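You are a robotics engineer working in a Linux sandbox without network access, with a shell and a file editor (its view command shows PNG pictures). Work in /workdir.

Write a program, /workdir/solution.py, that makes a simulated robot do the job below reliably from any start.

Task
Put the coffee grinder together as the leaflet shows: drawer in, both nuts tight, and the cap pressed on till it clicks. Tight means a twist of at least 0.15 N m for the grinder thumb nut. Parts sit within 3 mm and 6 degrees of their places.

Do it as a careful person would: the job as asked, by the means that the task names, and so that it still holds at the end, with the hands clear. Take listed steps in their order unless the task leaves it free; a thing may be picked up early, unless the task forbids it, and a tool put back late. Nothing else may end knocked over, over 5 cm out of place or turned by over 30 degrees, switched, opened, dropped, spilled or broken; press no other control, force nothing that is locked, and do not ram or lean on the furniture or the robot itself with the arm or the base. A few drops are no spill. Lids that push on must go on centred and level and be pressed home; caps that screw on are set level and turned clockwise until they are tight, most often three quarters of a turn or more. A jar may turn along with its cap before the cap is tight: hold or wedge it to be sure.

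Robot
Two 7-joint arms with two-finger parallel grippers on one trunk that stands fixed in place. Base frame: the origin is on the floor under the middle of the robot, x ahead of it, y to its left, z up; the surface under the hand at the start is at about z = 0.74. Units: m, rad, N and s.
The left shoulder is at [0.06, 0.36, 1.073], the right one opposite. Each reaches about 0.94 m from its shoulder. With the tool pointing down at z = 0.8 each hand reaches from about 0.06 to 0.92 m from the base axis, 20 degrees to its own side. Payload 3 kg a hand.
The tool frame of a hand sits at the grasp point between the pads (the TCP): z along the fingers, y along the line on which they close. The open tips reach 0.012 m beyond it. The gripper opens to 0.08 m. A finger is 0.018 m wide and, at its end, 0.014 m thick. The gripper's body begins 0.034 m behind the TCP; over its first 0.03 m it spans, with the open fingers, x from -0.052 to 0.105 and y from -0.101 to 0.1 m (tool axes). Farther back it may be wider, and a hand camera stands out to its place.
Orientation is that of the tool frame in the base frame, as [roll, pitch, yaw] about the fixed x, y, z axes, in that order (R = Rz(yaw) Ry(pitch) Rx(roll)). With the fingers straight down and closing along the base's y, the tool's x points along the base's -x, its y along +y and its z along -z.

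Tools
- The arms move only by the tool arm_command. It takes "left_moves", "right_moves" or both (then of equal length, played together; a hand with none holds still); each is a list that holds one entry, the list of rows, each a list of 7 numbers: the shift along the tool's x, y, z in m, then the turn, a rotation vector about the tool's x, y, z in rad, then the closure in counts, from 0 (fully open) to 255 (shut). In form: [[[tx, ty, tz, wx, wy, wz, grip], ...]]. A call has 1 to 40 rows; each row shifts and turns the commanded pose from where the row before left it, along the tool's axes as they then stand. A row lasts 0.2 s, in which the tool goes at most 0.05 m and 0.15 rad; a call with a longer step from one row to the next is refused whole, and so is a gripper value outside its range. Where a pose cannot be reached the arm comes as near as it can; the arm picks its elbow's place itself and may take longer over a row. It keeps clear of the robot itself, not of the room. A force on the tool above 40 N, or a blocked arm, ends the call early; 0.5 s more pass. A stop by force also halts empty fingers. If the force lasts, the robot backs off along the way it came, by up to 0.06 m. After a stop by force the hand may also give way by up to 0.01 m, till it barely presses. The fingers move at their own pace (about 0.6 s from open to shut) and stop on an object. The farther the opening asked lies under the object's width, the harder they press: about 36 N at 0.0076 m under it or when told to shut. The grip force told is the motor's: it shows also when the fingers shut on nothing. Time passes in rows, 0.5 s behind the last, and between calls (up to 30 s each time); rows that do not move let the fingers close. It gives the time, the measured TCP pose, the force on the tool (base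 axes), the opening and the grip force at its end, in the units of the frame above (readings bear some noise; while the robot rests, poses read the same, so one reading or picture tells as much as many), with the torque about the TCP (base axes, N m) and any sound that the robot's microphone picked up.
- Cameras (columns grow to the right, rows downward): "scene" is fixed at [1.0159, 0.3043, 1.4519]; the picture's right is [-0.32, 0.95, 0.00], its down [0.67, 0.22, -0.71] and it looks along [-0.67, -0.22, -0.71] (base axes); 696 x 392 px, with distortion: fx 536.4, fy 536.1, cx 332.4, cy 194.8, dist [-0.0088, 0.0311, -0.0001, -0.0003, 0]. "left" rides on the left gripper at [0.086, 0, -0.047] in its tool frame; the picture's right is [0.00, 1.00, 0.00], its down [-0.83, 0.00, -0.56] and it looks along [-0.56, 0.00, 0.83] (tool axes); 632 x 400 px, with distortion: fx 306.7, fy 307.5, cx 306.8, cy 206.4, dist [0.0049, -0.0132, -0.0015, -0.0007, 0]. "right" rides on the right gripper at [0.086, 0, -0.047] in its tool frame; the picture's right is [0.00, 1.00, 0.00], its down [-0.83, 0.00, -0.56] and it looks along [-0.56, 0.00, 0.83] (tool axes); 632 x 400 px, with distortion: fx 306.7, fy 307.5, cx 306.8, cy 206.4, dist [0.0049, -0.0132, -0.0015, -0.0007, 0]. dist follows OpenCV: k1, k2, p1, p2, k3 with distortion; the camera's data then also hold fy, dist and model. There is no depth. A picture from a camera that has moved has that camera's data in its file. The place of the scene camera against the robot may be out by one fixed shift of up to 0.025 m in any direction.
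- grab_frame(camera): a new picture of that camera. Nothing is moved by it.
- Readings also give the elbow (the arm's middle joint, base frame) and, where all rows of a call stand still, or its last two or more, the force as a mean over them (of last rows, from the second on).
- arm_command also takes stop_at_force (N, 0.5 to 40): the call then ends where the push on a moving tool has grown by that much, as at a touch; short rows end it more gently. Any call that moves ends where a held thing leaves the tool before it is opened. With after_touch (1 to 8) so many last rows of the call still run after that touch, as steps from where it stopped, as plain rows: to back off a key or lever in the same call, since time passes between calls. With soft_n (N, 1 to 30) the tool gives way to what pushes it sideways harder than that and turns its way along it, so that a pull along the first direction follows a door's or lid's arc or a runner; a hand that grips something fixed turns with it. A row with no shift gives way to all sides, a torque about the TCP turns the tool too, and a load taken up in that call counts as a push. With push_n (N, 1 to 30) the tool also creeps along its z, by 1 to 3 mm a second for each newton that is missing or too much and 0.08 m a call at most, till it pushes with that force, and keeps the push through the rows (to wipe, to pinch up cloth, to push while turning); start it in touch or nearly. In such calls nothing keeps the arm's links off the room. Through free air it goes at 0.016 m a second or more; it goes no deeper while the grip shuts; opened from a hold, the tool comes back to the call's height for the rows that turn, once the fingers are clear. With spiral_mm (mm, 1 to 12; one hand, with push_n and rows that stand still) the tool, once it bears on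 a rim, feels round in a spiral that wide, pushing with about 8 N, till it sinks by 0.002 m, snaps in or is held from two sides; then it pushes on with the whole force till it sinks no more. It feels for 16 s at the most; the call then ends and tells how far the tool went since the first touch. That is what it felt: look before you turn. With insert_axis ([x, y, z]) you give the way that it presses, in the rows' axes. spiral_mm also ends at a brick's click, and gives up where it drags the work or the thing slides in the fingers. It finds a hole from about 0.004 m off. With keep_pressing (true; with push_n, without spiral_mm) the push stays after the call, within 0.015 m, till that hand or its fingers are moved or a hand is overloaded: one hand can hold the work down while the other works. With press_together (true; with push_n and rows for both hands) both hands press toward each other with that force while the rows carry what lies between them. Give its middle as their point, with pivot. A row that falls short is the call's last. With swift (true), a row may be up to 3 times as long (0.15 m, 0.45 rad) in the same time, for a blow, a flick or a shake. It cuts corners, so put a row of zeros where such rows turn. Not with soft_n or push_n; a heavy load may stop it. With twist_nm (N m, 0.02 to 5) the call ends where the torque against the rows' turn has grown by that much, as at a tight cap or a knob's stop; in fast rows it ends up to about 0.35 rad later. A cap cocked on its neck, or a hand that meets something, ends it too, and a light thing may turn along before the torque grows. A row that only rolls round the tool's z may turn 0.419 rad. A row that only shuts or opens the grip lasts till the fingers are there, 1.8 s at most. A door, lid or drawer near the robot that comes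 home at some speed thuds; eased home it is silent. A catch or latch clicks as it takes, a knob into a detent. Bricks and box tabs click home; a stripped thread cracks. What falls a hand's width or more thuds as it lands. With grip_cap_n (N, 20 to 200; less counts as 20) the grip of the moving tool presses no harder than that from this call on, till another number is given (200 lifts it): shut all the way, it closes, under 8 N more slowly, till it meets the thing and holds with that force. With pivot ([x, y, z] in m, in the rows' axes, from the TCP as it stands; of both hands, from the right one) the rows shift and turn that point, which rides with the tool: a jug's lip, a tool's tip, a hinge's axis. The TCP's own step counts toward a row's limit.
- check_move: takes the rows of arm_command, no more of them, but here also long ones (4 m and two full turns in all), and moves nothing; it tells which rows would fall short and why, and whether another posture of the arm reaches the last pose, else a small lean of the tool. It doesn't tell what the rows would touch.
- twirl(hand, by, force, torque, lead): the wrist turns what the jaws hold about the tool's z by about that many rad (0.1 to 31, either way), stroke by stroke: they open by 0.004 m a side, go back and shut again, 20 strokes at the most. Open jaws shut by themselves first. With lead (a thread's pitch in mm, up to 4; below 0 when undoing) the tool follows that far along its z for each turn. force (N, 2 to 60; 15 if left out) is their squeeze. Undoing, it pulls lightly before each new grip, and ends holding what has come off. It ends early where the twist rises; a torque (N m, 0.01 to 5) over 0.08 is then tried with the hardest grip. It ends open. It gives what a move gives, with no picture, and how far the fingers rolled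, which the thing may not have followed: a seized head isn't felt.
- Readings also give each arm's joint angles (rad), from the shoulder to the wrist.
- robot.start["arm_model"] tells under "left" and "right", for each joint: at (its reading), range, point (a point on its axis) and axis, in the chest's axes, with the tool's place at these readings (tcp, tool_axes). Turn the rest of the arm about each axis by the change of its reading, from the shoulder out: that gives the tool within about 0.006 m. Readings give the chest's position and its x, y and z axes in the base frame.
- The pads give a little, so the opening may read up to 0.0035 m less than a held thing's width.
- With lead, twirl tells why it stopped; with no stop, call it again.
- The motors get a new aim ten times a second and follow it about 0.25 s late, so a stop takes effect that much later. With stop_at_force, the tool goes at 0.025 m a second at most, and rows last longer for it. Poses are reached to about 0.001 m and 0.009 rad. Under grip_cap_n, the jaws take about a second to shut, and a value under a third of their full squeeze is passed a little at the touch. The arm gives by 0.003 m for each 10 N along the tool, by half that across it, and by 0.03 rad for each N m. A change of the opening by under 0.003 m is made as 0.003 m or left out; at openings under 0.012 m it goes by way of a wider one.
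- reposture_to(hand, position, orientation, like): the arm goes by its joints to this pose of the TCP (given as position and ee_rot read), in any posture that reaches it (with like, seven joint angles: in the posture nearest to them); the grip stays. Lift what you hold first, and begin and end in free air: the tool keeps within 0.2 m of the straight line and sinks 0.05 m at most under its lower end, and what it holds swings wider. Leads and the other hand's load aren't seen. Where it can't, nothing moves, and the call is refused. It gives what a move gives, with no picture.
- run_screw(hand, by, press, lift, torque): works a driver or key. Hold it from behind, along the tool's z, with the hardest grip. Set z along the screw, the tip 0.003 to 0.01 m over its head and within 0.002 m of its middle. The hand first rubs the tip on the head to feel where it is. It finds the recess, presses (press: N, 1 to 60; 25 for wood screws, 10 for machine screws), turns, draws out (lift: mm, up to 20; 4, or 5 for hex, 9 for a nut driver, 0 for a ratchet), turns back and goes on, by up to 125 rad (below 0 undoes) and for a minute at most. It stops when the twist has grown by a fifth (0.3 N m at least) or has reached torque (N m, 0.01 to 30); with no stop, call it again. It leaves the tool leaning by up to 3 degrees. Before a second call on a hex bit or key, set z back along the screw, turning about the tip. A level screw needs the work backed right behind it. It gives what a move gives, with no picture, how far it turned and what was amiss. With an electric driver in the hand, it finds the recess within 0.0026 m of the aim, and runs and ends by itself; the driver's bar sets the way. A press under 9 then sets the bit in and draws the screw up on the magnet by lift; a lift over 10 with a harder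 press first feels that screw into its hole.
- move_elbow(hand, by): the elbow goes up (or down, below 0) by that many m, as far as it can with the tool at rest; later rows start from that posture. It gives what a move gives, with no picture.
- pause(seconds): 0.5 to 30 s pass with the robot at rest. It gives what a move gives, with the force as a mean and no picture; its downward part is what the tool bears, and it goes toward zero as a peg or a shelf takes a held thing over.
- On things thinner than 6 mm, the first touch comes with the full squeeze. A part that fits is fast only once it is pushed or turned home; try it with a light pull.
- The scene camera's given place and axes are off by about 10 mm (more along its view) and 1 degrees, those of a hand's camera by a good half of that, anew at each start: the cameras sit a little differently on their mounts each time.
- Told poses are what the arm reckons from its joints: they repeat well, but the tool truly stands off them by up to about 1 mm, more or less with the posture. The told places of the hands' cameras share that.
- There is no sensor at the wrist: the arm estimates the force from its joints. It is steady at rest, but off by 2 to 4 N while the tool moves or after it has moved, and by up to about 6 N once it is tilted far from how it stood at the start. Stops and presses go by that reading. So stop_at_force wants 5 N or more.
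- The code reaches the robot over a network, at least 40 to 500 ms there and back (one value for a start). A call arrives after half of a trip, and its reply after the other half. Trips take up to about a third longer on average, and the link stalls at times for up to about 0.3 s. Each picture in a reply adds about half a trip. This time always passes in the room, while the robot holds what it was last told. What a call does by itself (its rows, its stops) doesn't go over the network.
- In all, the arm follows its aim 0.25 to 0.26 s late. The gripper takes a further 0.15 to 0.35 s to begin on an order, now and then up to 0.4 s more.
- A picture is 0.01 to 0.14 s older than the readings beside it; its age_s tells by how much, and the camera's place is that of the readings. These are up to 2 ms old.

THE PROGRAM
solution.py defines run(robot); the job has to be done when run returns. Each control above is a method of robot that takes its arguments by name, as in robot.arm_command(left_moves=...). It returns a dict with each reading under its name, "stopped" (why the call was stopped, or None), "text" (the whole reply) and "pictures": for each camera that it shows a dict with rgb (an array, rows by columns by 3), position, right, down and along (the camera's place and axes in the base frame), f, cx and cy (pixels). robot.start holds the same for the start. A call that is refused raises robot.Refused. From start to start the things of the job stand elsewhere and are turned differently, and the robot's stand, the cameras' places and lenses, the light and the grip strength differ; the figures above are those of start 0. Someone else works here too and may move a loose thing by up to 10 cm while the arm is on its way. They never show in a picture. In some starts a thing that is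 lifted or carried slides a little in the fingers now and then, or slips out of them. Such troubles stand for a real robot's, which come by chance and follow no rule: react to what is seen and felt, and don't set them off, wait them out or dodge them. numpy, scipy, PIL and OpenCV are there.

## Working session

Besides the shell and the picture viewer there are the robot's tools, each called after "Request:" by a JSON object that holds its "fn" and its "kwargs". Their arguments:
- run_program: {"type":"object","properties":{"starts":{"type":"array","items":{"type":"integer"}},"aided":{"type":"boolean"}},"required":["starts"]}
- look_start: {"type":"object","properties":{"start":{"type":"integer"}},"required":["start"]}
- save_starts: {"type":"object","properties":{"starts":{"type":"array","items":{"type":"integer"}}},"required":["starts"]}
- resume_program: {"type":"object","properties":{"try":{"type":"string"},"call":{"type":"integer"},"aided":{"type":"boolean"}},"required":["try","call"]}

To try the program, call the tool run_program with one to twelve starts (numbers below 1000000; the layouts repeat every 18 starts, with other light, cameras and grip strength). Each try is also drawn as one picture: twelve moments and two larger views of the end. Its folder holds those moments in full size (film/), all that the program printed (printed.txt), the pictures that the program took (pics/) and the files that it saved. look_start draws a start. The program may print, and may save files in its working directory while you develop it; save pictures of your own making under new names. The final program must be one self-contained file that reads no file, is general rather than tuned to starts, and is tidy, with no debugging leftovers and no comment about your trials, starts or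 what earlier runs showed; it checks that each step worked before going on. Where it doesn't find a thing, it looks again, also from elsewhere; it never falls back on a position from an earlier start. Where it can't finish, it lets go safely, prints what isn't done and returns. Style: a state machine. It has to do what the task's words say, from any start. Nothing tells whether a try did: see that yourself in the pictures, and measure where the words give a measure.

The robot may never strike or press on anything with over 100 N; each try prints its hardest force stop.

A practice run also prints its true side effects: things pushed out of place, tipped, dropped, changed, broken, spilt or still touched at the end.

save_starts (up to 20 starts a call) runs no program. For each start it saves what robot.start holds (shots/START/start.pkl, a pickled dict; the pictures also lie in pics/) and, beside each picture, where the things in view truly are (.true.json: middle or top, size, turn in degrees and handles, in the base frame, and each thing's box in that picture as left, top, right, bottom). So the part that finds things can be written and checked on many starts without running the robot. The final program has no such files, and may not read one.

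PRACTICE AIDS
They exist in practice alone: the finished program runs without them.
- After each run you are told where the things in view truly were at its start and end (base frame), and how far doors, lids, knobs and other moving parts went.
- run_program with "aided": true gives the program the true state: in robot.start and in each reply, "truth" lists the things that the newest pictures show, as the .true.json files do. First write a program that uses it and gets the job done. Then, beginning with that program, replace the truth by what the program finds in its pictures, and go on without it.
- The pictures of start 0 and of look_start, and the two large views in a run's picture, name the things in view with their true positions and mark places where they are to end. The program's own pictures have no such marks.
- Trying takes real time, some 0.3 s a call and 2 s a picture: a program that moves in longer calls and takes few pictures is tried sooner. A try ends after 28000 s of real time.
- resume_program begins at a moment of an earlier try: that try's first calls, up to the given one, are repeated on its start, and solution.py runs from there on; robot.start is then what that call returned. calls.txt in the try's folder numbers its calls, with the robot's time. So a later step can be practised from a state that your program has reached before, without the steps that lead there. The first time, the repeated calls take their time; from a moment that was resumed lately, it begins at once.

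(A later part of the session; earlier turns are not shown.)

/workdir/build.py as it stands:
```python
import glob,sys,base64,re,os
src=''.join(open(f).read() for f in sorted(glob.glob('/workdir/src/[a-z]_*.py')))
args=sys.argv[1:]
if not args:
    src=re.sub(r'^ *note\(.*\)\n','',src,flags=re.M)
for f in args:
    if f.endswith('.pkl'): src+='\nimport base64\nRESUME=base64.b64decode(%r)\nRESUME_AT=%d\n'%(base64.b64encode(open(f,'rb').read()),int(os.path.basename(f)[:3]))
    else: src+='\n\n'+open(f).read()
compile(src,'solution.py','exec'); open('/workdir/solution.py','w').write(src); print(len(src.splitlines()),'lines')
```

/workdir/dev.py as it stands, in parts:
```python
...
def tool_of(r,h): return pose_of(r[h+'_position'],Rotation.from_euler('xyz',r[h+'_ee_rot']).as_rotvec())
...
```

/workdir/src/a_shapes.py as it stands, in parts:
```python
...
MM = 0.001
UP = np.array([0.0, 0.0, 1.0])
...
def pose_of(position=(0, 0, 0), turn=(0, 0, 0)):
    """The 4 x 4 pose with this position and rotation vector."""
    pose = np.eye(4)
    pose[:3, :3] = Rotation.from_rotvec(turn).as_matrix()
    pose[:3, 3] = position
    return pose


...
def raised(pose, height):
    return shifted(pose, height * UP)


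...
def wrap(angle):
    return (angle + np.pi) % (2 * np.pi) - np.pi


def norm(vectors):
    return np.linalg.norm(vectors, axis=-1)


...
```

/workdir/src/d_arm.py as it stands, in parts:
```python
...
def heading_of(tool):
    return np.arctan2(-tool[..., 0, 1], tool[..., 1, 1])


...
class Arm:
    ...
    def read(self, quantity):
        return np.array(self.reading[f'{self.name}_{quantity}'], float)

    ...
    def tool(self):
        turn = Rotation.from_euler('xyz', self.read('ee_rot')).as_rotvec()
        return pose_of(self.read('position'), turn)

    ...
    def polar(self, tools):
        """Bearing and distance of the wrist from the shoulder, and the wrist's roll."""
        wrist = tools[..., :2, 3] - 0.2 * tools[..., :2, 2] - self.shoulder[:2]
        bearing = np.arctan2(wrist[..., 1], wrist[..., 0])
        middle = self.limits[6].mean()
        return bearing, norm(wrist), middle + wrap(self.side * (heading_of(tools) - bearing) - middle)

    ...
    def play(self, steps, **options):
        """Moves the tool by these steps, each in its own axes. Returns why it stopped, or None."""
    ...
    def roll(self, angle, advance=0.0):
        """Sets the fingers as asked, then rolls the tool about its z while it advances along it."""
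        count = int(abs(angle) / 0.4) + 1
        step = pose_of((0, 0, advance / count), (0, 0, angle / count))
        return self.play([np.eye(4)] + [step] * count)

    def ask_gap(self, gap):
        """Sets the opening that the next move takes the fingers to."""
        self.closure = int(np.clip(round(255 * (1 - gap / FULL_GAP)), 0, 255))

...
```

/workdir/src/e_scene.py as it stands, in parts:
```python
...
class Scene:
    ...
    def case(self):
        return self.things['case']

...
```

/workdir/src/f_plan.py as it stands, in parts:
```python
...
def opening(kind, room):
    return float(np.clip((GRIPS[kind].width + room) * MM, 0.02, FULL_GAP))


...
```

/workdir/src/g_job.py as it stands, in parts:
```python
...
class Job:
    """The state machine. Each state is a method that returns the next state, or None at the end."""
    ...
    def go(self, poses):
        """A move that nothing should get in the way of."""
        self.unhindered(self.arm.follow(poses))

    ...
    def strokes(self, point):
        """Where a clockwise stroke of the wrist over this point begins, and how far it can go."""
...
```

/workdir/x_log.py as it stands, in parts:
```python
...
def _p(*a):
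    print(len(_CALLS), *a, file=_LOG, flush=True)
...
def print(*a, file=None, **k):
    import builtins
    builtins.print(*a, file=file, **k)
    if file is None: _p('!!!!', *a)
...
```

Request:
{"fn": "resume_program", "kwargs": {"try": "012_start0", "call": 143, "aided": true}}

```text
start 0: the program ran to its end; ended at 912 s after 183 calls; force stops 0; side effects: none; picture: runs/015_start0/film.png
truly, at the start (base frame, m): grinder case middle [0.513, -0.052, 0.805], turned -90.0 degrees; grounds drawer middle [0.476, 0.104, 0.758], turned -127.0 degrees; grinding ring middle [0.33, -0.009, 0.752], turned -113.0 degrees; grinder spindle middle [0.632, -0.095, 0.798], turned 180.0 degrees; brass hopper middle [0.654, 0.035, 0.758], turned -9.0 degrees; green bridge middle [0.32, -0.092, 0.756], turned -161.0 degrees; black spacer middle [0.4, 0.01, 0.75], turned 27.0 degrees; grinder crank middle [0.643, 0.161, 0.759], turned 29.0 degrees; grinder thumb nut middle [0.439, 0.199, 0.747], turned 69.0 degrees; grinder thumb nut middle [0.38, 0.111, 0.747], turned -43.0 degrees; red dome cap middle [0.349, 0.049, 0.748], turned 176.0 degrees; grinder leaflet middle [0.533, -0.242, 0.873], turned -179.0 degrees; box leaflet middle [0.58, -0.456, 0.873], turned 0.0 degrees; spindle block middle [0.632, -0.095, 0.75], turned 180.0 degrees; bridge rest middle [0.32, -0.092, 0.746], turned -161.0 degrees; enamel clock face middle [0.845, -0.275, 0.754], turned 180.0 degrees
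truly, at the end (base frame, m): grinder case middle [0.507, -0.051, 0.805], turned 163.0 degrees; grounds drawer middle [0.515, -0.022, 0.768], turned 164.0 degrees; grinding ring middle [0.508, -0.049, 0.812], turned -65.0 degrees; grinder spindle middle [0.506, -0.05, 0.853], turned 158.0 degrees; brass hopper middle [0.508, -0.049, 0.83], turned -71.0 degrees; green bridge middle [0.507, -0.05, 0.856], turned -17.0 degrees; black spacer middle [0.506, -0.05, 0.87], turned 79.0 degrees; grinder crank middle [0.468, -0.039, 0.896], turned 163.0 degrees; grinder thumb nut middle [0.555, -0.064, 0.867], turned 50.0 degrees; grinder thumb nut middle [0.459, -0.035, 0.867], turned -28.0 degrees; red dome cap middle [0.504, -0.05, 0.905], turned 156.0 degrees
nut 1: the case is not where it was
nut 1: not home yet
nut 1: the case is not where it was
cap: not home yet
cap: not home yet
cap: not home yet
cap: not home yet
cap: not home yet
cap: not home yet
cap: not home yet
Not done: cap
```

```bash
cd /workdir; cat > lg <<'E'
#!/bin/bash
# compact log: one line per (call, name) for fits
python3 - "$@" <<'P'
import sys,re
L=open(f'/workdir/runs/{sys.argv[1]}/log.txt').read().splitlines(); lo=int(sys.argv[2]) if len(sys.argv)>2 else 0; hi=int(sys.argv[3]) if len(sys.argv)>3 else 10**6; out=[];last=None
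for l in L:
    m=re.match(r'(\d+) ',l); c=int(m.group(1)) if m else lo
    if not lo<=c<=hi or ' search ' in l: continue
    l=re.sub(r' +',' ',l).replace('[ ','[').replace(' ]',']').replace('-0. ','0 ').replace('0. ','0 ').replace('true-mine ','')
    m=re.match(r'(\d+) fit (\D+\d?) (\d\.\d\d)',l)
    if m and last and last[0]==m.group(1,2):
        if float(m.group(3))>last[1]: out[-1]=l; last=(last[0],float(m.group(3)))
        continue
    last=(m.group(1,2),float(m.group(3))) if m else None; out.append(l)
print('\n'.join(x[:210] for x in out))
P
E
chmod +x lg; ./lg 015_start0 0 300 | head -190
```

```text
143 == insert nut 1 t 285.4 real 286
145 held nut 1 0.86 [0.3 0.4 0 0 0.1 0.] | [-0.5 -0.2 0.3] tilt 0
145 fit case 0.76 [505.4 -41.1 740.1 0 0 -179.9] | [-0.4 -0.9 -0.6] tilt 0 dyaw -0.1
146 feel short 0.2 [-0.6 2.2 -1.] gap 22.6 z 152.3
147 held nut 1 0.79 [0 0 0 0 0 0.] | [-0.4 -0.8 0.1] tilt 0
147 fit case 0.78 [505.8 -41. 740 0 0 -179.8] | [-0.8 -1. -0.5] tilt 0 dyaw -0.2
148 feel short -0.4 [-0.9 1.5 -1.2] gap 22.6 z 148.6
149 feel short 0.8 [-0.6 2.7 -0.8] gap 22.6 z 141.9
149 entered 125.90456339210853
150 == tighten nut 1 t 296.7 real 344
150 strokes 5.700000000000003 4.92468
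153 stroke [554.9 -40.3 881.4] [-4.2 1.8 -2.] [-0.1 0.7 0.9 1.8 -0.7 0.9 -2.8] 17.5
155 stroke [555.4 -40.8 879.8] [-3.7 1.7 -0.2] [-0.1 0.8 0.9 1.8 -0.7 0.9 -2.8] 17.9
157 stroke [555.3 -40.3 878.8] [-4.9 1.5 1.] [-0.1 0.8 0.9 1.8 -0.7 0.9 -2.8] 17.8
159 stroke [555.4 -40.6 877.6] [-1.7 0.8 0.3] [-0.1 0.8 0.9 1.8 -0.7 0.9 -2.8] 17.1
161 stroke [555.3 -40.3 876.3] [-3. 2.1 -0.9] [-0.1 0.8 0.9 1.8 -0.7 0.9 -2.8] 17.4
163 stroke [555.4 -40.6 874.9] [-0.1 2.5 -2.] [-0.1 0.8 0.9 1.8 -0.7 0.9 -2.8] 17.4
165 stroke [555.1 -40.6 873.6] [-0.7 3.4 1.] [-0.1 0.8 0.9 1.8 -0.7 0.9 -2.8] 17.9
167 stroke [555.7 -40.4 872.1] [-2.1 2.7 -0.8] [-0.1 0.8 0.9 1.8 -0.7 0.9 -2.8] 20.7
169 text: fingers rolled: 0.0 strokes: 0 stopped: the jaws are shut, and hold nothing
170 text: fingers rolled: 0.0 strokes: 0 stopped: the jaws are shut, and hold nothing
171 text: fingers rolled: 0.0 strokes: 0 stopped: the jaws are shut, and hold nothing
172 text: fingers rolled: 0.0 strokes: 0 stopped: the jaws are shut, and hold nothing
173 text: fingers rolled: 0.0 strokes: 0 stopped: the jaws are shut, and hold nothing
174 feel short -0.3 [-1.5 3. -2.8] gap 37.0 z 162.4
174 == check nut 1 t 376.3 real 702
175 fit case 0.08 [505.6 -41.8 739.9 0 0 180.] | [2.4 -12.2 -0.4] tilt 0 dyaw -8.0
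175 !!!! nut 1: the case is not where it was
175 == recover nut 1 t 376.3 real 703
176 feel short 1.0 [-1.3 2.8 -3.6] gap 37.0 z 211.4
180 fit case 0.13 [506.1 -41.9 739.9 0 0 -179.8] | [1.9 -12.1 -0.4] tilt 0 dyaw -8.2
180 == check nut 1 t 386.9 real 729
181 fit case 0.83 [509.1 -53.6 740 0 0 172.2] | [-0.8 -0.5 -0.5] tilt 0 dyaw -0.2
181 fit nut 1 0.72 [558.6 -60.5 859.9 -0.2 -0.4 172.2] | [-0.6 -0.4 0.1] tilt 0
181 CHECK nut 1 False [0 0.2 -0.1 -0.2 0.1 0.]
181 == amend nut 1 t 386.9 real 738
181 !!!! nut 1: not home yet
181 == tighten nut 1 t 386.9 real 738
181 strokes 0.0 4.92468
183 feel short -0.8 [-1.4 3. -1.4] gap 30.0 z 135.0
186 text: fingers rolled: 10.001 strokes: 5
187 text: fingers rolled: 9.058 strokes: 9 stopped: the twist at the wrist rose to the torque asked for
188 text: fingers rolled: 2.653 strokes: 4 stopped: the twist at the wrist rose to the torque asked for
189 feel short -0.5 [-0.5 0.3 -0.7] gap 35.6 z 167.5
189 == check nut 1 t 541.7 real 1432
190 fit case 0.18 [509.1 -52.8 739.9 0 0 170.9] | [-0.8 3.8 -0.4] tilt 0 dyaw -5.9
190 !!!! nut 1: the case is not where it was
190 == recover nut 1 t 541.7 real 1434
191 feel short 0.8 [-0.4 1.5 -3.1] gap 35.6 z 216.7
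195 fit case 0.19 [509.1 -52.5 740.1 0 0 169.3] | [-0.7 3.5 -0.6] tilt 0 dyaw -4.3
195 == check nut 1 t 552.1 real 1462
196 fit case 0.76 [508.6 -48.6 740 0 0 164.7] | [-0.1 -0.4 -0.5] tilt 0 dyaw 0.3
196 fit nut 1 0.72 [556.7 -62.2 860.9 -0.6 -0.4 164.7] | [0.4 -0.8 -0.9] tilt 0
196 CHECK nut 1 True [-0.1 0.3 -0.2 -0.2 -0.2 -0.]
196 == choose nut 1 t 552.1 real 1471
196 == pick nut 2 t 552.1 real 1472
196 plan left tilt 0 drop 0 cost 1.0 
198 fit nut 2 0.79 [380.4 111.7 740.1 0 0 26.1] | [-0.4 -0.7 -0.1] tilt 0
200 feel short 1.0 [-1.8 1.8 -1.7] gap 35.6 z 16.4
201 fit nut 2 0.84 [380.2 111.6 740.2 0 0 24.3] | [-0.2 -0.6 -0.2] tilt 0
201 miss [0.2 -0.4 -0.1]
203 == insert nut 2 t 568.5 real 1502
205 held nut 2 0.87 [0 0.3 0 0 0 -0.] | [-0.5 -0.4 0.1] tilt 1
205 fit case 0.80 [509. -48.5 739.9 0 0 164.6] | [-0.4 -0.5 -0.4] tilt 0 dyaw 0.4
206 feel short 0.3 [-1.2 2.4 -1.3] gap 22.6 z 152.1
207 held nut 2 0.89 [0 0 0 0 0 0.] | [-0.5 -0.8 -0.3] tilt 0
207 fit case 0.86 [509. -48.6 739.9 0 0 164.6] | [-0.5 -0.5 -0.4] tilt 0 dyaw 0.4
208 feel short 0.1 [-0.7 1.5 -1.7] gap 22.6 z 148.4
209 feel short 1.2 [-1.7 2.5 0.3] gap 22.6 z 142.1
209 entered 126.24535888338283
210 == tighten nut 2 t 579.0 real 1553
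210 strokes 4.958575675116927 4.92468
213 stroke [459.9 -34.6 880.3] [-3.9 4.2 0.2] [0 0.5 0.8 2.2 -0.5 0.7 -2.9] 17.5
215 stroke [460.4 -35. 879.1] [-4. 2.6 1.] [0 0.5 0.8 2.2 -0.5 0.7 -2.9] 20.0
217 stroke [459.9 -34.5 878.1] [-5.6 5.5 3.2] [0 0.5 0.8 2.2 -0.5 0.7 -2.9] 17.6
219 stroke [460.2 -35. 876.7] [-2.7 0.6 -0.7] [0 0.5 0.8 2.2 -0.5 0.7 -2.9] 17.7
221 stroke [459.9 -34.7 875.1] [-4.8 2.9 1.2] [0 0.5 0.8 2.2 -0.6 0.7 -2.9] 17.8
223 stroke [459.8 -34.6 873.9] [-5.5 4.6 2.] [0 0.5 0.8 2.2 -0.6 0.7 -2.9] 17.3
225 stroke [460.6 -35.4 872.7] [-2.6 2.3 0.6] [0 0.5 0.8 2.1 -0.6 0.7 -2.9] 20.5
227 text: fingers rolled: 9.442 strokes: 6 stopped: the twist at the wrist rose to the torque asked for
228 text: fingers rolled: 5.917 strokes: 5 stopped: the twist at the wrist rose to the torque asked for
229 feel short -0.3 [-0.5 1.3 -1.9] gap 37.1 z 162.9
229 == check nut 2 t 733.5 real 2236
230 fit case 0.79 [507.8 -48.3 739.9 0 0 163.2] | [-1.2 -0.7 -0.4] tilt 0 dyaw -0.2
230 fit nut 2 0.72 [459.6 -33.9 860.1 0.7 0.4 163.2] | [-0.7 -1.2 -0.1] tilt 0
230 CHECK nut 2 True [0.2 0 0 0.3 -0.4 0.]
230 == choose nut 2 t 733.5 real 2238
230 == pick spacer t 733.5 real 2239
230 plan left tilt 30 drop 0 cost 1.8 
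232 fit spacer 0.81 [400.5 10.6 740 0 0 7.9] | [-0.5 -0.6 0.] tilt 0
234 feel short 0.9 [-0.8 1.1 -1.3] gap 32.2 z 18.4
235 fit spacer 0.85 [400.5 10.5 740 0 0 -0.7] | [-0.5 -0.5 -0.] tilt 0
235 miss [-0.7 0.1 0.2]
237 == insert spacer t 747.0 real 2264
239 held spacer 0.87 [0 0.3 0 0 0.2 0.] | [-1.1 -0.5 -0.6] tilt 0
239 fit case 0.77 [507.7 -48.6 740 0 0 163.1] | [-1.1 -0.5 -0.5] tilt 0 dyaw -0.1
239 fit spindle 0.87 [508. -47.5 800.5 0.1 -0.7 163.1] | [-1. -1.1 -0.5] tilt 0
240 feel short -0.1 [-0.7 2.3 -2.8] gap 17.2 z 187.0
241 held spacer 0.92 [0 0.1 0 0 0.1 0.] | [-0.9 -0.2 0.1] tilt 0
241 fit case 0.75 [507.7 -48.4 740 0 0 163.2] | [-1.1 -0.7 -0.5] tilt 0 dyaw -0.2
242 feel short 0.7 [-0.3 1.7 -1.8] gap 17.2 z 184.4
243 feel short -0.7 [-0.9 2.3 0.5] gap 17.2 z 176.2
243 entered 157.8596479080434
244 feel short 0.4 [-1.5 2.9 -2.1] gap 17.2 z 138.7
246 feel short 0.5 [-1. 2.7 -1.6] gap 24.2 z 168.2
246 == check spacer t 762.3 real 2318
247 fit case 0.79 [507.6 -48.5 740 0 0 163.2] | [-1. -0.5 -0.5] tilt 0 dyaw -0.2
247 fit spacer 0.91 [508. -48.3 860.1 0.9 0.5 163.2] | [-0.1 -0.7 -0.1] tilt 0
247 CHECK spacer False [-0.3 -0.1 -0.5 0.6 -0.7 0.]
247 == choose spacer t 762.3 real 2319
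247 == pick crank t 762.3 real 2320
247 plan left tilt 0 drop 0 cost 1.3 
249 fit crank 0.89 [611. 143.9 740.5 0 0 29.4] | [-0.3 -1.1 -0.5] tilt 0 dyaw -0.4
251 feel short 0.2 [-1.3 1.7 -1.1] gap 32.2 z 17.8
252 fit crank 0.85 [611.2 144. 740.5 0 -0.1 29.3] | [-0.5 -1.1 -0.5] tilt 0 dyaw -0.3
252 miss [-0.3 0.4 -0.1]
254 == insert crank t 774.4 real 2347
256 held crank 0.82 [0.1 -0.6 0 -0.2 -0.3 -0.2] | [-0.3 -1.1 -1.3] tilt 0 dyaw 0.3
256 fit case 0.71 [507.3 -47.9 740 0 0 163.3] | [-0.7 -1.2 -0.5] tilt 0 dyaw -0.3
256 fit spindle 0.85 [507.3 -46.9 800.6 0.1 -0.7 163.3] | [-0.3 -1.7 -0.6] tilt 0
257 feel short -0.3 [-0.8 1.8 -1.5] gap 17.9 z 186.2
258 held crank 0.80 [0 0.1 0 0 0 -0.1] | [-0.3 -1.3 -1.1] tilt 1 dyaw 0.5
258 fit case 0.76 [507.3 -48.1 740 0 0 163.2] | [-0.7 -1. -0.5] tilt 0 dyaw -0.2
259 feel short -0.6 [-0.5 0.4 -1.9] gap 17.9 z 182.8
260 feel short -0.3 [-0.8 1.6 -1.8] gap 17.9 z 175.0
260 entered 157.5276640633657
261 feel short 0.7 [-0.3 1.8 -0.8] gap 17.9 z 158.2
263 feel short 0.4 [-2. 1.9 -0.6] gap 25.0 z 187.8
263 == check crank t 790.9 real 2407
264 fit case 0.73 [507.4 -48. 740 0 0 163.1] | [-0.8 -1.1 -0.5] tilt 0 dyaw -0.1
264 fit crank 0.77 [505.9 -47.7 881.7 -4.8 4.8 163.4] | [-0.5 -1. -2.2] tilt 5 dyaw -0.6
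264 CHECK crank False [-0.5 0.2 1.7 2.8 -0.6 0.4]
264 == choose crank t 790.9 real 2409
264 == pick cap t 790.9 real 2409
264 plan left tilt 0 drop 0 cost 1.6 
266 fit cap 0.96 [349.3 50.1 740 0 0 21.2] | [-0.3 -1.1 -0.] tilt 0
268 feel short 0.4 [-1.1 0.6 -2.8] gap 31.9 z 14.7
269 fit cap 0.86 [349.6 49.9 740.1 0 0 20.6] | [-0.6 -1. -0.1] tilt 0
269 miss [0.2 -0.3 0.8]
271 == insert cap t 801.0 real 2437
273 held cap 0.35 [1. 0.2 0.1 0 0 -0.] | [-0.5 0.5 1.3] tilt 1
273 fit case 0.71 [507.4 -47.9 739.9 0 0 163.1] | [-0.8 -1.2 -0.4] tilt 0 dyaw -0.1
273 fit crank 0.76 [506.3 -47.9 880 -5.6 1.4 162.7] | [-0.7 -0.5 -0.4] tilt 5 dyaw 0.2
274 feel short -0.1 [-0.3 0.2 -1.8] gap 16.6 z 183.4
275 held cap 0.55 [0.2 0.1 0 0 0 0.] | [-1.2 1.1 1.3] tilt 1
275 fit case 0.74 [507.8 -48. 739.9 0 0 163.1] | [-1.2 -1.1 -0.4] tilt 0 dyaw -0.1
275 fit crank 0.84 [506.6 -48.2 880.1 -5. 1.6 162.4] | [-1.3 -0.5 -0.7] tilt 5 dyaw 0.5
276 feel short 1.0 [0.2 1.5 -2.6] gap 16.6 z 181.0
277 feel short -0.2 [0.5 1.4 -2.4] gap 16.6 z 173.3
277 entered 158.7477906084539
278 text: heard: snap
278 feel short 18.7 STOP [-0.3 1.8 0.8] gap 16.2 z 168.0
278 pressed False {'stopped': "stopped in row 17 (left hand): the force on the tool changed by as much as was asked; the commanded pose now lies on the row's line, as far along as the tool got", 't': 814.1, 'he
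281 feel short -0.5 [-0.7 1.6 -1.6] gap 24.2 z 197.4
281 == check cap t 818.7 real 2549
282 fit case 0.73 [507.5 -48.1 739.8 0 0 163.1] | [-0.9 -1. -0.3] tilt 0 dyaw -0.1
282 fit cap 0.92 [504.8 -47.2 897.1 0 -0.1 163.] | [-0.7 -0.8 -0.1] tilt 3
282 CHECK cap False [-0.2 0 1.2 -0.1 0 -0.]
282 == amend cap t 818.7 real 2551
282 !!!! cap: not home yet
282 == press_cap cap t 818.7 real 2551
284 feel short 3.3 STOP [0 0.2 0.5] gap 0.0 z 184.5
285 feel short 24.1 STOP [0.3 1.1 -0.4] gap 0.0 z 184.6
285 pressed False {'stopped': "stopped in row 15 (left hand): the force on the tool changed by as much as was asked; the commanded pose now lies on the row's line, as far along as the tool got", 't': 828.2, 'st
287 feel short 0.2 [0.7 1.2 -3.1] gap 0.0 z 214.4
288 == check cap t 832.5 real 2621
289 fit case 0.75 [507.4 -48.2 739.8 0 0 163.1] | [-0.8 -0.9 -0.3] tilt 0 dyaw -0.1
289 fit cap 0.90 [505.2 -47.3 898.2 1. 0.2 163.1] | [-0.2 -1.8 -1.2] tilt 2
289 CHECK cap False [-0.6 -0.1 2.2 0.2 -0.7 -0.]
289 == amend cap t 832.5 real 2623
289 !!!! cap: not home yet
289 == press_cap cap t 832.5 real 2623
291 feel short 3.4 [-0.5 0.1 3.5] gap 0.0 z 184.6
292 feel short 24.2 STOP [-1.7 2. 4.2] gap 0.0 z 184.8
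292 pressed False {'stopped': "stopped in row 14 (left hand): the force on the tool changed by as much as was asked; the commanded pose now lies on the row's line, as far along as the tool got", 't': 842.0, 'st
294 feel short 0.9 [-0.3 1. -0.8] gap 0.0 z 213.9
295 == check cap t 846.3 real 2689
296 fit case 0.72 [507.7 -48.2 739.8 0 0 163.1] | [-1.1 -0.9 -0.3] tilt 0 dyaw -0.1
296 fit cap 0.94 [504.8 -47.6 898.7 -0.2 -0.2 163.1] | [-0.7 -2.4 -1.7] tilt 3
296 CHECK cap False [0 0.2 2.9 -0.2 0.1 0.]
296 == amend cap t 846.3 real 2690
296 !!!! cap: not home yet
296 == press_cap cap t 846.3 real 2690
298 feel short 2.0 [-1.1 3. 0.5] gap 0.0 z 184.8
299 feel short 23.8 STOP [-1.4 2.7 1.8] gap 0.0 z 184.6
299 pressed False {'stopped': "stopped in row 14 (left hand): the force on the tool changed by as much as was asked; the commanded pose now lies on the row's line, as far along as the tool got", 't': 856.0, 'st
```

```bash
cd /workdir; cat > t_b.py <<'E'
from dev import *
C=pickle.load(open('runs/015_start0/calls.pkl','rb'))
for i in list(range(149,175))+list(range(182,190))+list(range(211,230))+[278]:
    n,k,r=C[i-1]
    if 'left_position' not in r: continue
    T=tool_of(r,'left'); print(i,n[:5],r['t'],T[:3,3]*1e3,'tilt',np.degrees(T[:2,2]),'head %.2f'%heading_of(T),np.array(r['left_wrist_force']),np.array(r['left_moment']),r['left_finger_gap'],r['left_grip_force'],r.get('heard',''))
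print(C[277][2].keys()); print(C[152][1]['left_moves'][0][:3])
E
python3 t_b.py
```

```text
149 arm_c 295.4 [554.5 -40.1 881.9] tilt [-0.22  0.04] head -0.91 [-0.6  2.7 -0.8] [-0.21 -0.08 -0.01] 0.0226 36.4 
150 arm_c 296.7 [554.4 -40.1 881.8] tilt [-0.22  0.05] head -0.91 [-0.4  2.1 -1.3] [-0.24 -0.09  0.  ] 0.0296 0.0 
151 arm_c 298.6 [554.6 -40.2 881.4] tilt [-0.32  0.41] head 1.00 [-1.6  1.3 -2.1] [-0.18 -0.09  0.06] 0.0296 0.1 
152 arm_c 299.5 [556.  -40.6 882.3] tilt [-0.14 -0.05] head 0.99 [ 1.1  1.7 -1.3] [-0.14  0.17  0.11] 0.0296 0.0 
153 arm_c 303.6 [554.9 -40.3 881.4] tilt [0.11 0.02] head 2.35 [-4.2  1.8 -2. ] [-0.28  0.   -0.19] 0.0233 17.5 
154 arm_c 307.4 [555.9 -39.9 880.3] tilt [-0.14 -0.05] head 1.00 [-0.3  1.6 -1.2] [-0.13  0.03 -0.1 ] 0.0293 0.1 
155 arm_c 311.4 [555.4 -40.8 879.8] tilt [ 0.1  -0.07] head 2.35 [-3.7  1.7 -0.2] [-0.16  0.08 -0.17] 0.0228 17.9 
156 arm_c 315.4 [556.2 -40.5 879.4] tilt [0.14 0.05] head 1.00 [-0.6  1.9 -1.3] [ 0.   -0.04 -0.27] 0.0298 0.0 
157 arm_c 319.2 [555.3 -40.3 878.8] tilt [ 0.15 -0.02] head 2.35 [-4.9  1.5  1. ] [ 0.06 -0.21 -0.05] 0.0234 17.8 
158 arm_c 323.1 [556.1 -40.2 878.1] tilt [ 0.08 -0.05] head 1.00 [-0.2  1.9 -0.5] [-0.13  0.12 -0.15] 0.0294 0.1 
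159 arm_c 327.1 [555.4 -40.6 877.6] tilt [0.23 0.06] head 2.35 [-1.7  0.8  0.3] [-0.17 -0.01  0.13] 0.023 17.1 
160 arm_c 330.8 [556.3 -40.1 877.2] tilt [ 0.08 -0.26] head 1.00 [-1.3  2.8 -3.4] [-0.28 -0.08 -0.23] 0.029 0.1 
161 arm_c 334.9 [555.3 -40.3 876.3] tilt [0.02 0.02] head 2.35 [-3.   2.1 -0.9] [-0.26  0.13 -0.07] 0.0232 17.4 
162 arm_c 338.6 [555.7 -40.7 875.4] tilt [ 0.02 -0.15] head 1.00 [-2.   2.3 -3.4] [-0.19 -0.09  0.01] 0.0292 0.0 
163 arm_c 342.7 [555.4 -40.6 874.9] tilt [0.06 0.06] head 2.36 [-0.1  2.5 -2. ] [-0.14  0.29 -0.12] 0.0234 17.4 
164 arm_c 346.6 [556.2 -40.3 875.1] tilt [-0.05  0.3 ] head 1.01 [-1.5  2.8 -1.1] [-0.21  0.08  0.01] 0.0294 0.1 
165 arm_c 350.8 [555.1 -40.6 873.6] tilt [0.02 0.02] head 2.36 [-0.7  3.4  1. ] [-0.31  0.27 -0.15] 0.0229 17.9 
166 arm_c 354.5 [555.8 -40.7 873. ] tilt [-0.13 -0.26] head 1.00 [-1.8  2.7 -1.1] [-0.21 -0.05 -0.01] 0.0299 0.1 
167 arm_c 358.9 [555.7 -40.4 872.1] tilt [0.06 0.06] head 2.36 [-2.1  2.7 -0.8] [-0.05 -0.06  0.03] 0.0234 20.7 
168 arm_c 362.1 [555.7 -40.1 871.9] tilt [-0.08 -0.12] head -1.47 [-1.7  2.4 -2.3] [-0.26 -0.13  0.02] 0.0294 0.1 
169 twirl 365.4 [555.6 -39.6 872.1] tilt [-0.2  -0.02] head -1.47 [-1.7  1.6 -1.6] [-0.2  -0.16  0.08] 0.0 28.0 
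170 twirl 367.7 [555.6 -39.6 872.1] tilt [-0.2  -0.02] head -1.47 [-1.7  1.6 -1.6] [-0.21 -0.16  0.07] 0.0 28.2 
171 twirl 369.8 [555.6 -39.6 872.1] tilt [-0.09 -0.01] head -1.47 [-1.7  1.6 -1.5] [-0.2  -0.17  0.07] 0.0 27.8 
172 twirl 372.0 [555.7 -39.6 872.1] tilt [-0.09 -0.01] head -1.47 [-1.7  1.6 -1.5] [-0.2  -0.16  0.07] 0.0 28.3 
173 twirl 374.2 [555.6 -39.6 872.1] tilt [-0.2  -0.02] head -1.47 [-1.7  1.6 -1.6] [-0.21 -0.16  0.07] 0.0 28.3 
174 arm_c 376.3 [555.5 -40.2 902.4] tilt [-0.09 -0.01] head -1.47 [-1.5  3.  -2.8] [-0.18 -0.11 -0.16] 0.037 0.1 
182 arm_c 395.9 [558.6 -60.8 905.8] tilt [-0.12 -0.13] head 0.98 [-0.9  2.3 -1.4] [-0.19  0.12 -0.12] 0.03 0.1 
183 arm_c 398.2 [558.7 -60.5 875. ] tilt [-0.12 -0.13] head 0.98 [-1.4  3.  -1.4] [-0.22 -0.09 -0.02] 0.03 0.1 
184 arm_c 399.3 [558.8 -60.5 875.4] tilt [-0.12 -0.13] head 0.98 [-1.4  3.  -1.4] [-0.22 -0.09 -0.02] 0.03 0.1 
185 arm_c 400.2 [558.8 -60.5 875.3] tilt [-0.12 -0.13] head 0.98 [-1.4  3.  -1.4] [-0.21 -0.1  -0.02] 0.03 0.0 
186 twirl 441.1 [558.  -60.7 876.1] tilt [-0.04  0.08] head -2.73 [ 0.   1.2 -1.8] [-0.02  0.09  0.1 ] 0.0359 0.0 
187 twirl 511.0 [557.6 -61.3 876.8] tilt [-0.15 -0.01] head -2.42 [-0.9  0.1 -1.8] [ 0.09 -0.19  0.02] 0.0366 0.0 
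188 twirl 539.6 [556.8 -61.9 877. ] tilt [0.05 0.3 ] head -2.06 [ 0.8  2.2 -2.3] [-0.32  0.15  0.  ] 0.0356 0.0 
189 arm_c 541.7 [557.1 -61.9 907.5] tilt [0.11 0.26] head -2.06 [-0.5  0.3 -0.7] [-0.04  0.07 -0.04] 0.0356 0.1 
211 arm_c 581.0 [460.3 -35.4 880.9] tilt [0.25 0.17] head 0.90 [ 0.4  1.1 -1.8] [-0.06  0.16 -0.12] 0.0296 0.1 
212 arm_c 581.9 [460.5 -35.4 881. ] tilt [0.25 0.17] head 0.89 [ 0.   0.8 -1.7] [-0.01  0.09 -0.09] 0.0296 0.1 
213 arm_c 585.6 [459.9 -34.6 880.3] tilt [0.07 0.06] head 2.25 [-3.9  4.2  0.2] [-0.03  0.06 -0.07] 0.0232 17.5 
214 arm_c 589.7 [461.3 -34.7 880.1] tilt [ 0.   -0.15] head 0.91 [-0.6  0.9 -2.1] [-0.18  0.   -0.21] 0.0292 0.1 
215 arm_c 593.6 [460.4 -35.  879.1] tilt [0.07 0.06] head 2.25 [-4.   2.6  1. ] [-0.03  0.06 -0.09] 0.023 20.0 
216 arm_c 597.5 [461.1 -34.6 877.9] tilt [-0.05 -0.1 ] head 0.90 [-0.6  1.1 -0.8] [-0.13  0.   -0.04] 0.03 0.1 
217 arm_c 601.6 [459.9 -34.5 878.1] tilt [-0.05  0.03] head 2.25 [-5.6  5.5  3.2] [ 0.08 -0.24  0.01] 0.0234 17.6 
218 arm_c 606.0 [460.7 -34.7 877.3] tilt [-0.09 -0.08] head 0.91 [-1.3  1.3 -2.6] [-0.12 -0.01  0.04] 0.0294 0.1 
219 arm_c 610.0 [460.2 -35.  876.7] tilt [-0.02 -0.01] head 2.25 [-2.7  0.6 -0.7] [0.21 0.02 0.09] 0.0228 17.7 
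220 arm_c 613.6 [461.  -34.9 876.3] tilt [ 0.   -0.15] head 0.90 [-1.8  1.3 -2.5] [ 0.09 -0.13 -0.12] 0.0298 0.0 
221 arm_c 617.8 [459.9 -34.7 875.1] tilt [0.07 0.06] head 2.25 [-4.8  2.9  1.2] [-0.13 -0.12  0.04] 0.0235 17.8 
222 arm_c 621.5 [460.8 -34.8 875.1] tilt [ 0.23 -0.04] head 0.90 [-0.4  1.9 -2.7] [-0.19  0.09 -0.06] 0.0295 0.0 
223 arm_c 625.4 [459.8 -34.6 873.9] tilt [0.09 0.22] head 2.25 [-5.5  4.6  2. ] [-0.1  -0.1   0.06] 0.0232 17.3 
224 arm_c 629.8 [461.4 -34.7 873.7] tilt [-0.07 -0.24] head 0.90 [-0.9  1.3 -1.7] [-0.14  0.08  0.  ] 0.0292 0.2 
225 arm_c 634.0 [460.6 -35.4 872.7] tilt [-0.    0.15] head 2.25 [-2.6  2.3  0.6] [ 0.07 -0.05 -0.03] 0.0229 20.5 
226 arm_c 636.4 [461.5 -34.8 872.2] tilt [-0.09 -0.17] head -1.56 [-0.4  2.4 -1.9] [-0.12  0.   -0.03] 0.0299 0.1 
227 twirl 687.9 [460.1 -34.3 872.3] tilt [ 0.02 -0.29] head -1.57 [-0.4  2.1 -3.1] [-0.31  0.16  0.01] 0.0371 0.0 
228 twirl 731.4 [459.4 -34.  872.6] tilt [-0.38  0.14] head -0.28 [-0.6  2.  -2.6] [-0.25 -0.02 -0.04] 0.0371 0.3 
229 arm_c 733.5 [459.2 -34.2 902.9] tilt [-0.38  0.14] head -0.28 [-0.5  1.3 -1.9] [ 0.   -0.07 -0.12] 0.0371 0.0 
278 arm_c 814.1 [507.  -49.1 908. ] tilt [ 0.6 -0.2] head -1.61 [-0.3  1.8  0.8] [-0.18  0.39 -0.03] 0.0162 36.0 snap
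dict_keys(['stopped', 'text', 't', 'left_position', 'left_ee_rot', 'left_wrist_force', 'left_moment', 'left_finger_gap', 'left_grip_force', 'left_joint angles', 'left_elbow', 'right_position', 'right_ee_rot', 'right_wrist_force', 'right_moment', 'right_finger_gap', 'right_grip_force', 'right_joint angles', 'right_elbow', "left joints allow a turn about the tool's z of", 'chest position', 'chest axes', 'heard', 'stopped in row 17 (left hand)', 'truth'])
[[0.0, 0.0, 0.0, 0.0, 0.0, 0.0, 186], [0.0, 0.0, 6.029132039583039e-05, 0.0, 0.0, 0.37882153846153854, 186], [0.0, 0.0, 6.029132039583039e-05, 0.0, 0.0, 0.37882153846153854, 186]]
```

```bash
cd /workdir; cat > x_exp.py <<'E'
def _tighten(self):
    arm, seat = self.arm, self.seat()
    start, stroke = self.strokes(seat[:3, 3] + (5.7 + 16) * MM * UP)
    def rep(tag, pic=True):
        if pic: arm.robot.grab_frame(camera='left')
        T = _TRUTH[0]; T = T['things'] if isinstance(T, dict) else T
        nut = min([t for t in T if 'thumb nut' in t['name']], key=lambda t: norm(t['centre'] - seat[:3, 3])); case = [t for t in T if t['name'] == 'grinder case'][0]
        _p(tag, 't', arm.reading['t'], arm.reading['stopped'] or '', arm.tool[:3, 3] * 1e3, 'F', arm.read('wrist_force'), 'M', arm.read('moment') * 100, 'gap %.1f' % (arm.gap * 1e3), 'grip', arm.read('grip_force'), 'head %.0f' % np.degrees(heading_of(arm.tool)), 'NUT', nut['yaw'], nut['centre'][2], 'CASE', case['yaw'], case['centre'][:2], arm.reading.get('heard', ''))
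        return np.radians(nut['yaw'] - case['yaw'])
    def back(turned):
        arm.ask_gap(opening('nut', 6.5)); arm.roll(arm.side * (arm.polar(arm.aim)[2] - arm.polar(start)[2])); arm.aim = arm.tool
        self.go([raised(start, -min(5.7, turned / 2 / np.pi) * MM)])
    turned = 0
    for k in range(6):
        back(turned); rep('back'); arm.ask_gap(opening('nut', -1.5)); arm.roll(stroke, 0.5 * MM); turned += stroke; y = rep('light %d' % k)
    lag = 0
    for k in range(4):
        back(turned); y = rep('back'); arm.ask_gap(0); done = 0
        while done < stroke - 0.4 and lag < 12:
            a = 0.15 if lag else 0.6
            arm.play([np.eye(4)] + [pose_of(turn=(0, 0, a / 3))] * 3); done += a; turned += a; z = rep('hard %.1f' % turned)
            lag += lag > 0 or -wrap(z - y) < 0.6 * a; y = z
        if lag >= 12: break
    for k in range(3):
        arm.ask_gap(opening('nut', 6.5)); arm.roll(-0.8); rep('open'); arm.ask_gap(0); arm.play([np.eye(4)] + [pose_of(turn=(0, 0, 0.04))] * 20, twist_nm=0.25); rep('twist')
    arm.ask_gap(opening('nut', 6.5)); arm.roll(-0.8); rep('open'); arm.ask_gap(opening('nut', -1.5))
    for k in range(5): arm.play([np.eye(4)] + [pose_of(turn=(0, 0, 0.05))] * 3); rep('light')
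    arm.ask_gap(0)
    for k in range(5): arm.play([np.eye(4)] + [pose_of(turn=(0, 0, -0.05))] * 2); rep('undo')
Job.tighten = _tighten; _tighten.__name__ = 'tighten'
E
python3 build.py x_log.py x_exp.py runs/012_start0/snaps/143_insert.pkl
```

```text
2093 lines
```

Request:
{"fn": "resume_program", "kwargs": {"try": "012_start0", "call": 143, "aided": true}}

```text
start 0: the program ran to its end; ended at 460 s after 132 calls; force stops 0; side effects: cg nut0 is still touched; picture: runs/016_start0/film.png
truly, at the start (base frame, m): grinder case middle [0.513, -0.052, 0.805], turned -90.0 degrees; grounds drawer middle [0.476, 0.104, 0.758], turned -127.0 degrees; grinding ring middle [0.33, -0.009, 0.752], turned -113.0 degrees; grinder spindle middle [0.632, -0.095, 0.798], turned 180.0 degrees; brass hopper middle [0.654, 0.035, 0.758], turned -9.0 degrees; green bridge middle [0.32, -0.092, 0.756], turned -161.0 degrees; black spacer middle [0.4, 0.01, 0.75], turned 27.0 degrees; grinder crank middle [0.643, 0.161, 0.759], turned 29.0 degrees; grinder thumb nut middle [0.439, 0.199, 0.747], turned 69.0 degrees; grinder thumb nut middle [0.38, 0.111, 0.747], turned -43.0 degrees; red dome cap middle [0.349, 0.049, 0.748], turned 176.0 degrees; grinder leaflet middle [0.533, -0.242, 0.873], turned -179.0 degrees; box leaflet middle [0.58, -0.456, 0.873], turned 0.0 degrees; spindle block middle [0.632, -0.095, 0.75], turned 180.0 degrees; bridge rest middle [0.32, -0.092, 0.746], turned -161.0 degrees; enamel clock face middle [0.845, -0.275, 0.754], turned 180.0 degrees
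truly, at the end (base frame, m): grinder case middle [0.524, -0.004, 0.805], turned 126.0 degrees; grounds drawer middle [0.549, 0.013, 0.768], turned 126.0 degrees; grinding ring middle [0.526, -0.003, 0.812], turned -103.0 degrees; grinder spindle middle [0.526, -0.003, 0.852], turned 118.0 degrees; brass hopper middle [0.526, -0.002, 0.83], turned -109.0 degrees; green bridge middle [0.526, -0.003, 0.856], turned -55.0 degrees; black spacer middle [0.4, 0.01, 0.75], turned 27.0 degrees; grinder crank middle [0.643, 0.161, 0.759], turned 29.0 degrees; grinder thumb nut middle [0.555, -0.044, 0.867], turned 27.0 degrees; grinder thumb nut middle [0.38, 0.111, 0.747], turned -43.0 degrees; red dome cap middle [0.349, 0.049, 0.748], turned 176.0 degrees; spindle block middle [0.632, -0.095, 0.75], turned 180.0 degrees; grinder leaflet middle [0.533, -0.242, 0.873], turned -179.0 degrees; bridge rest middle [0.32, -0.092, 0.746], turned -160.0 degrees; long minute hand middle [0.847, -0.185, 0.745], turned 90.0 degrees; enamel clock face middle [0.845, -0.275, 0.754], turned 180.0 degrees
```

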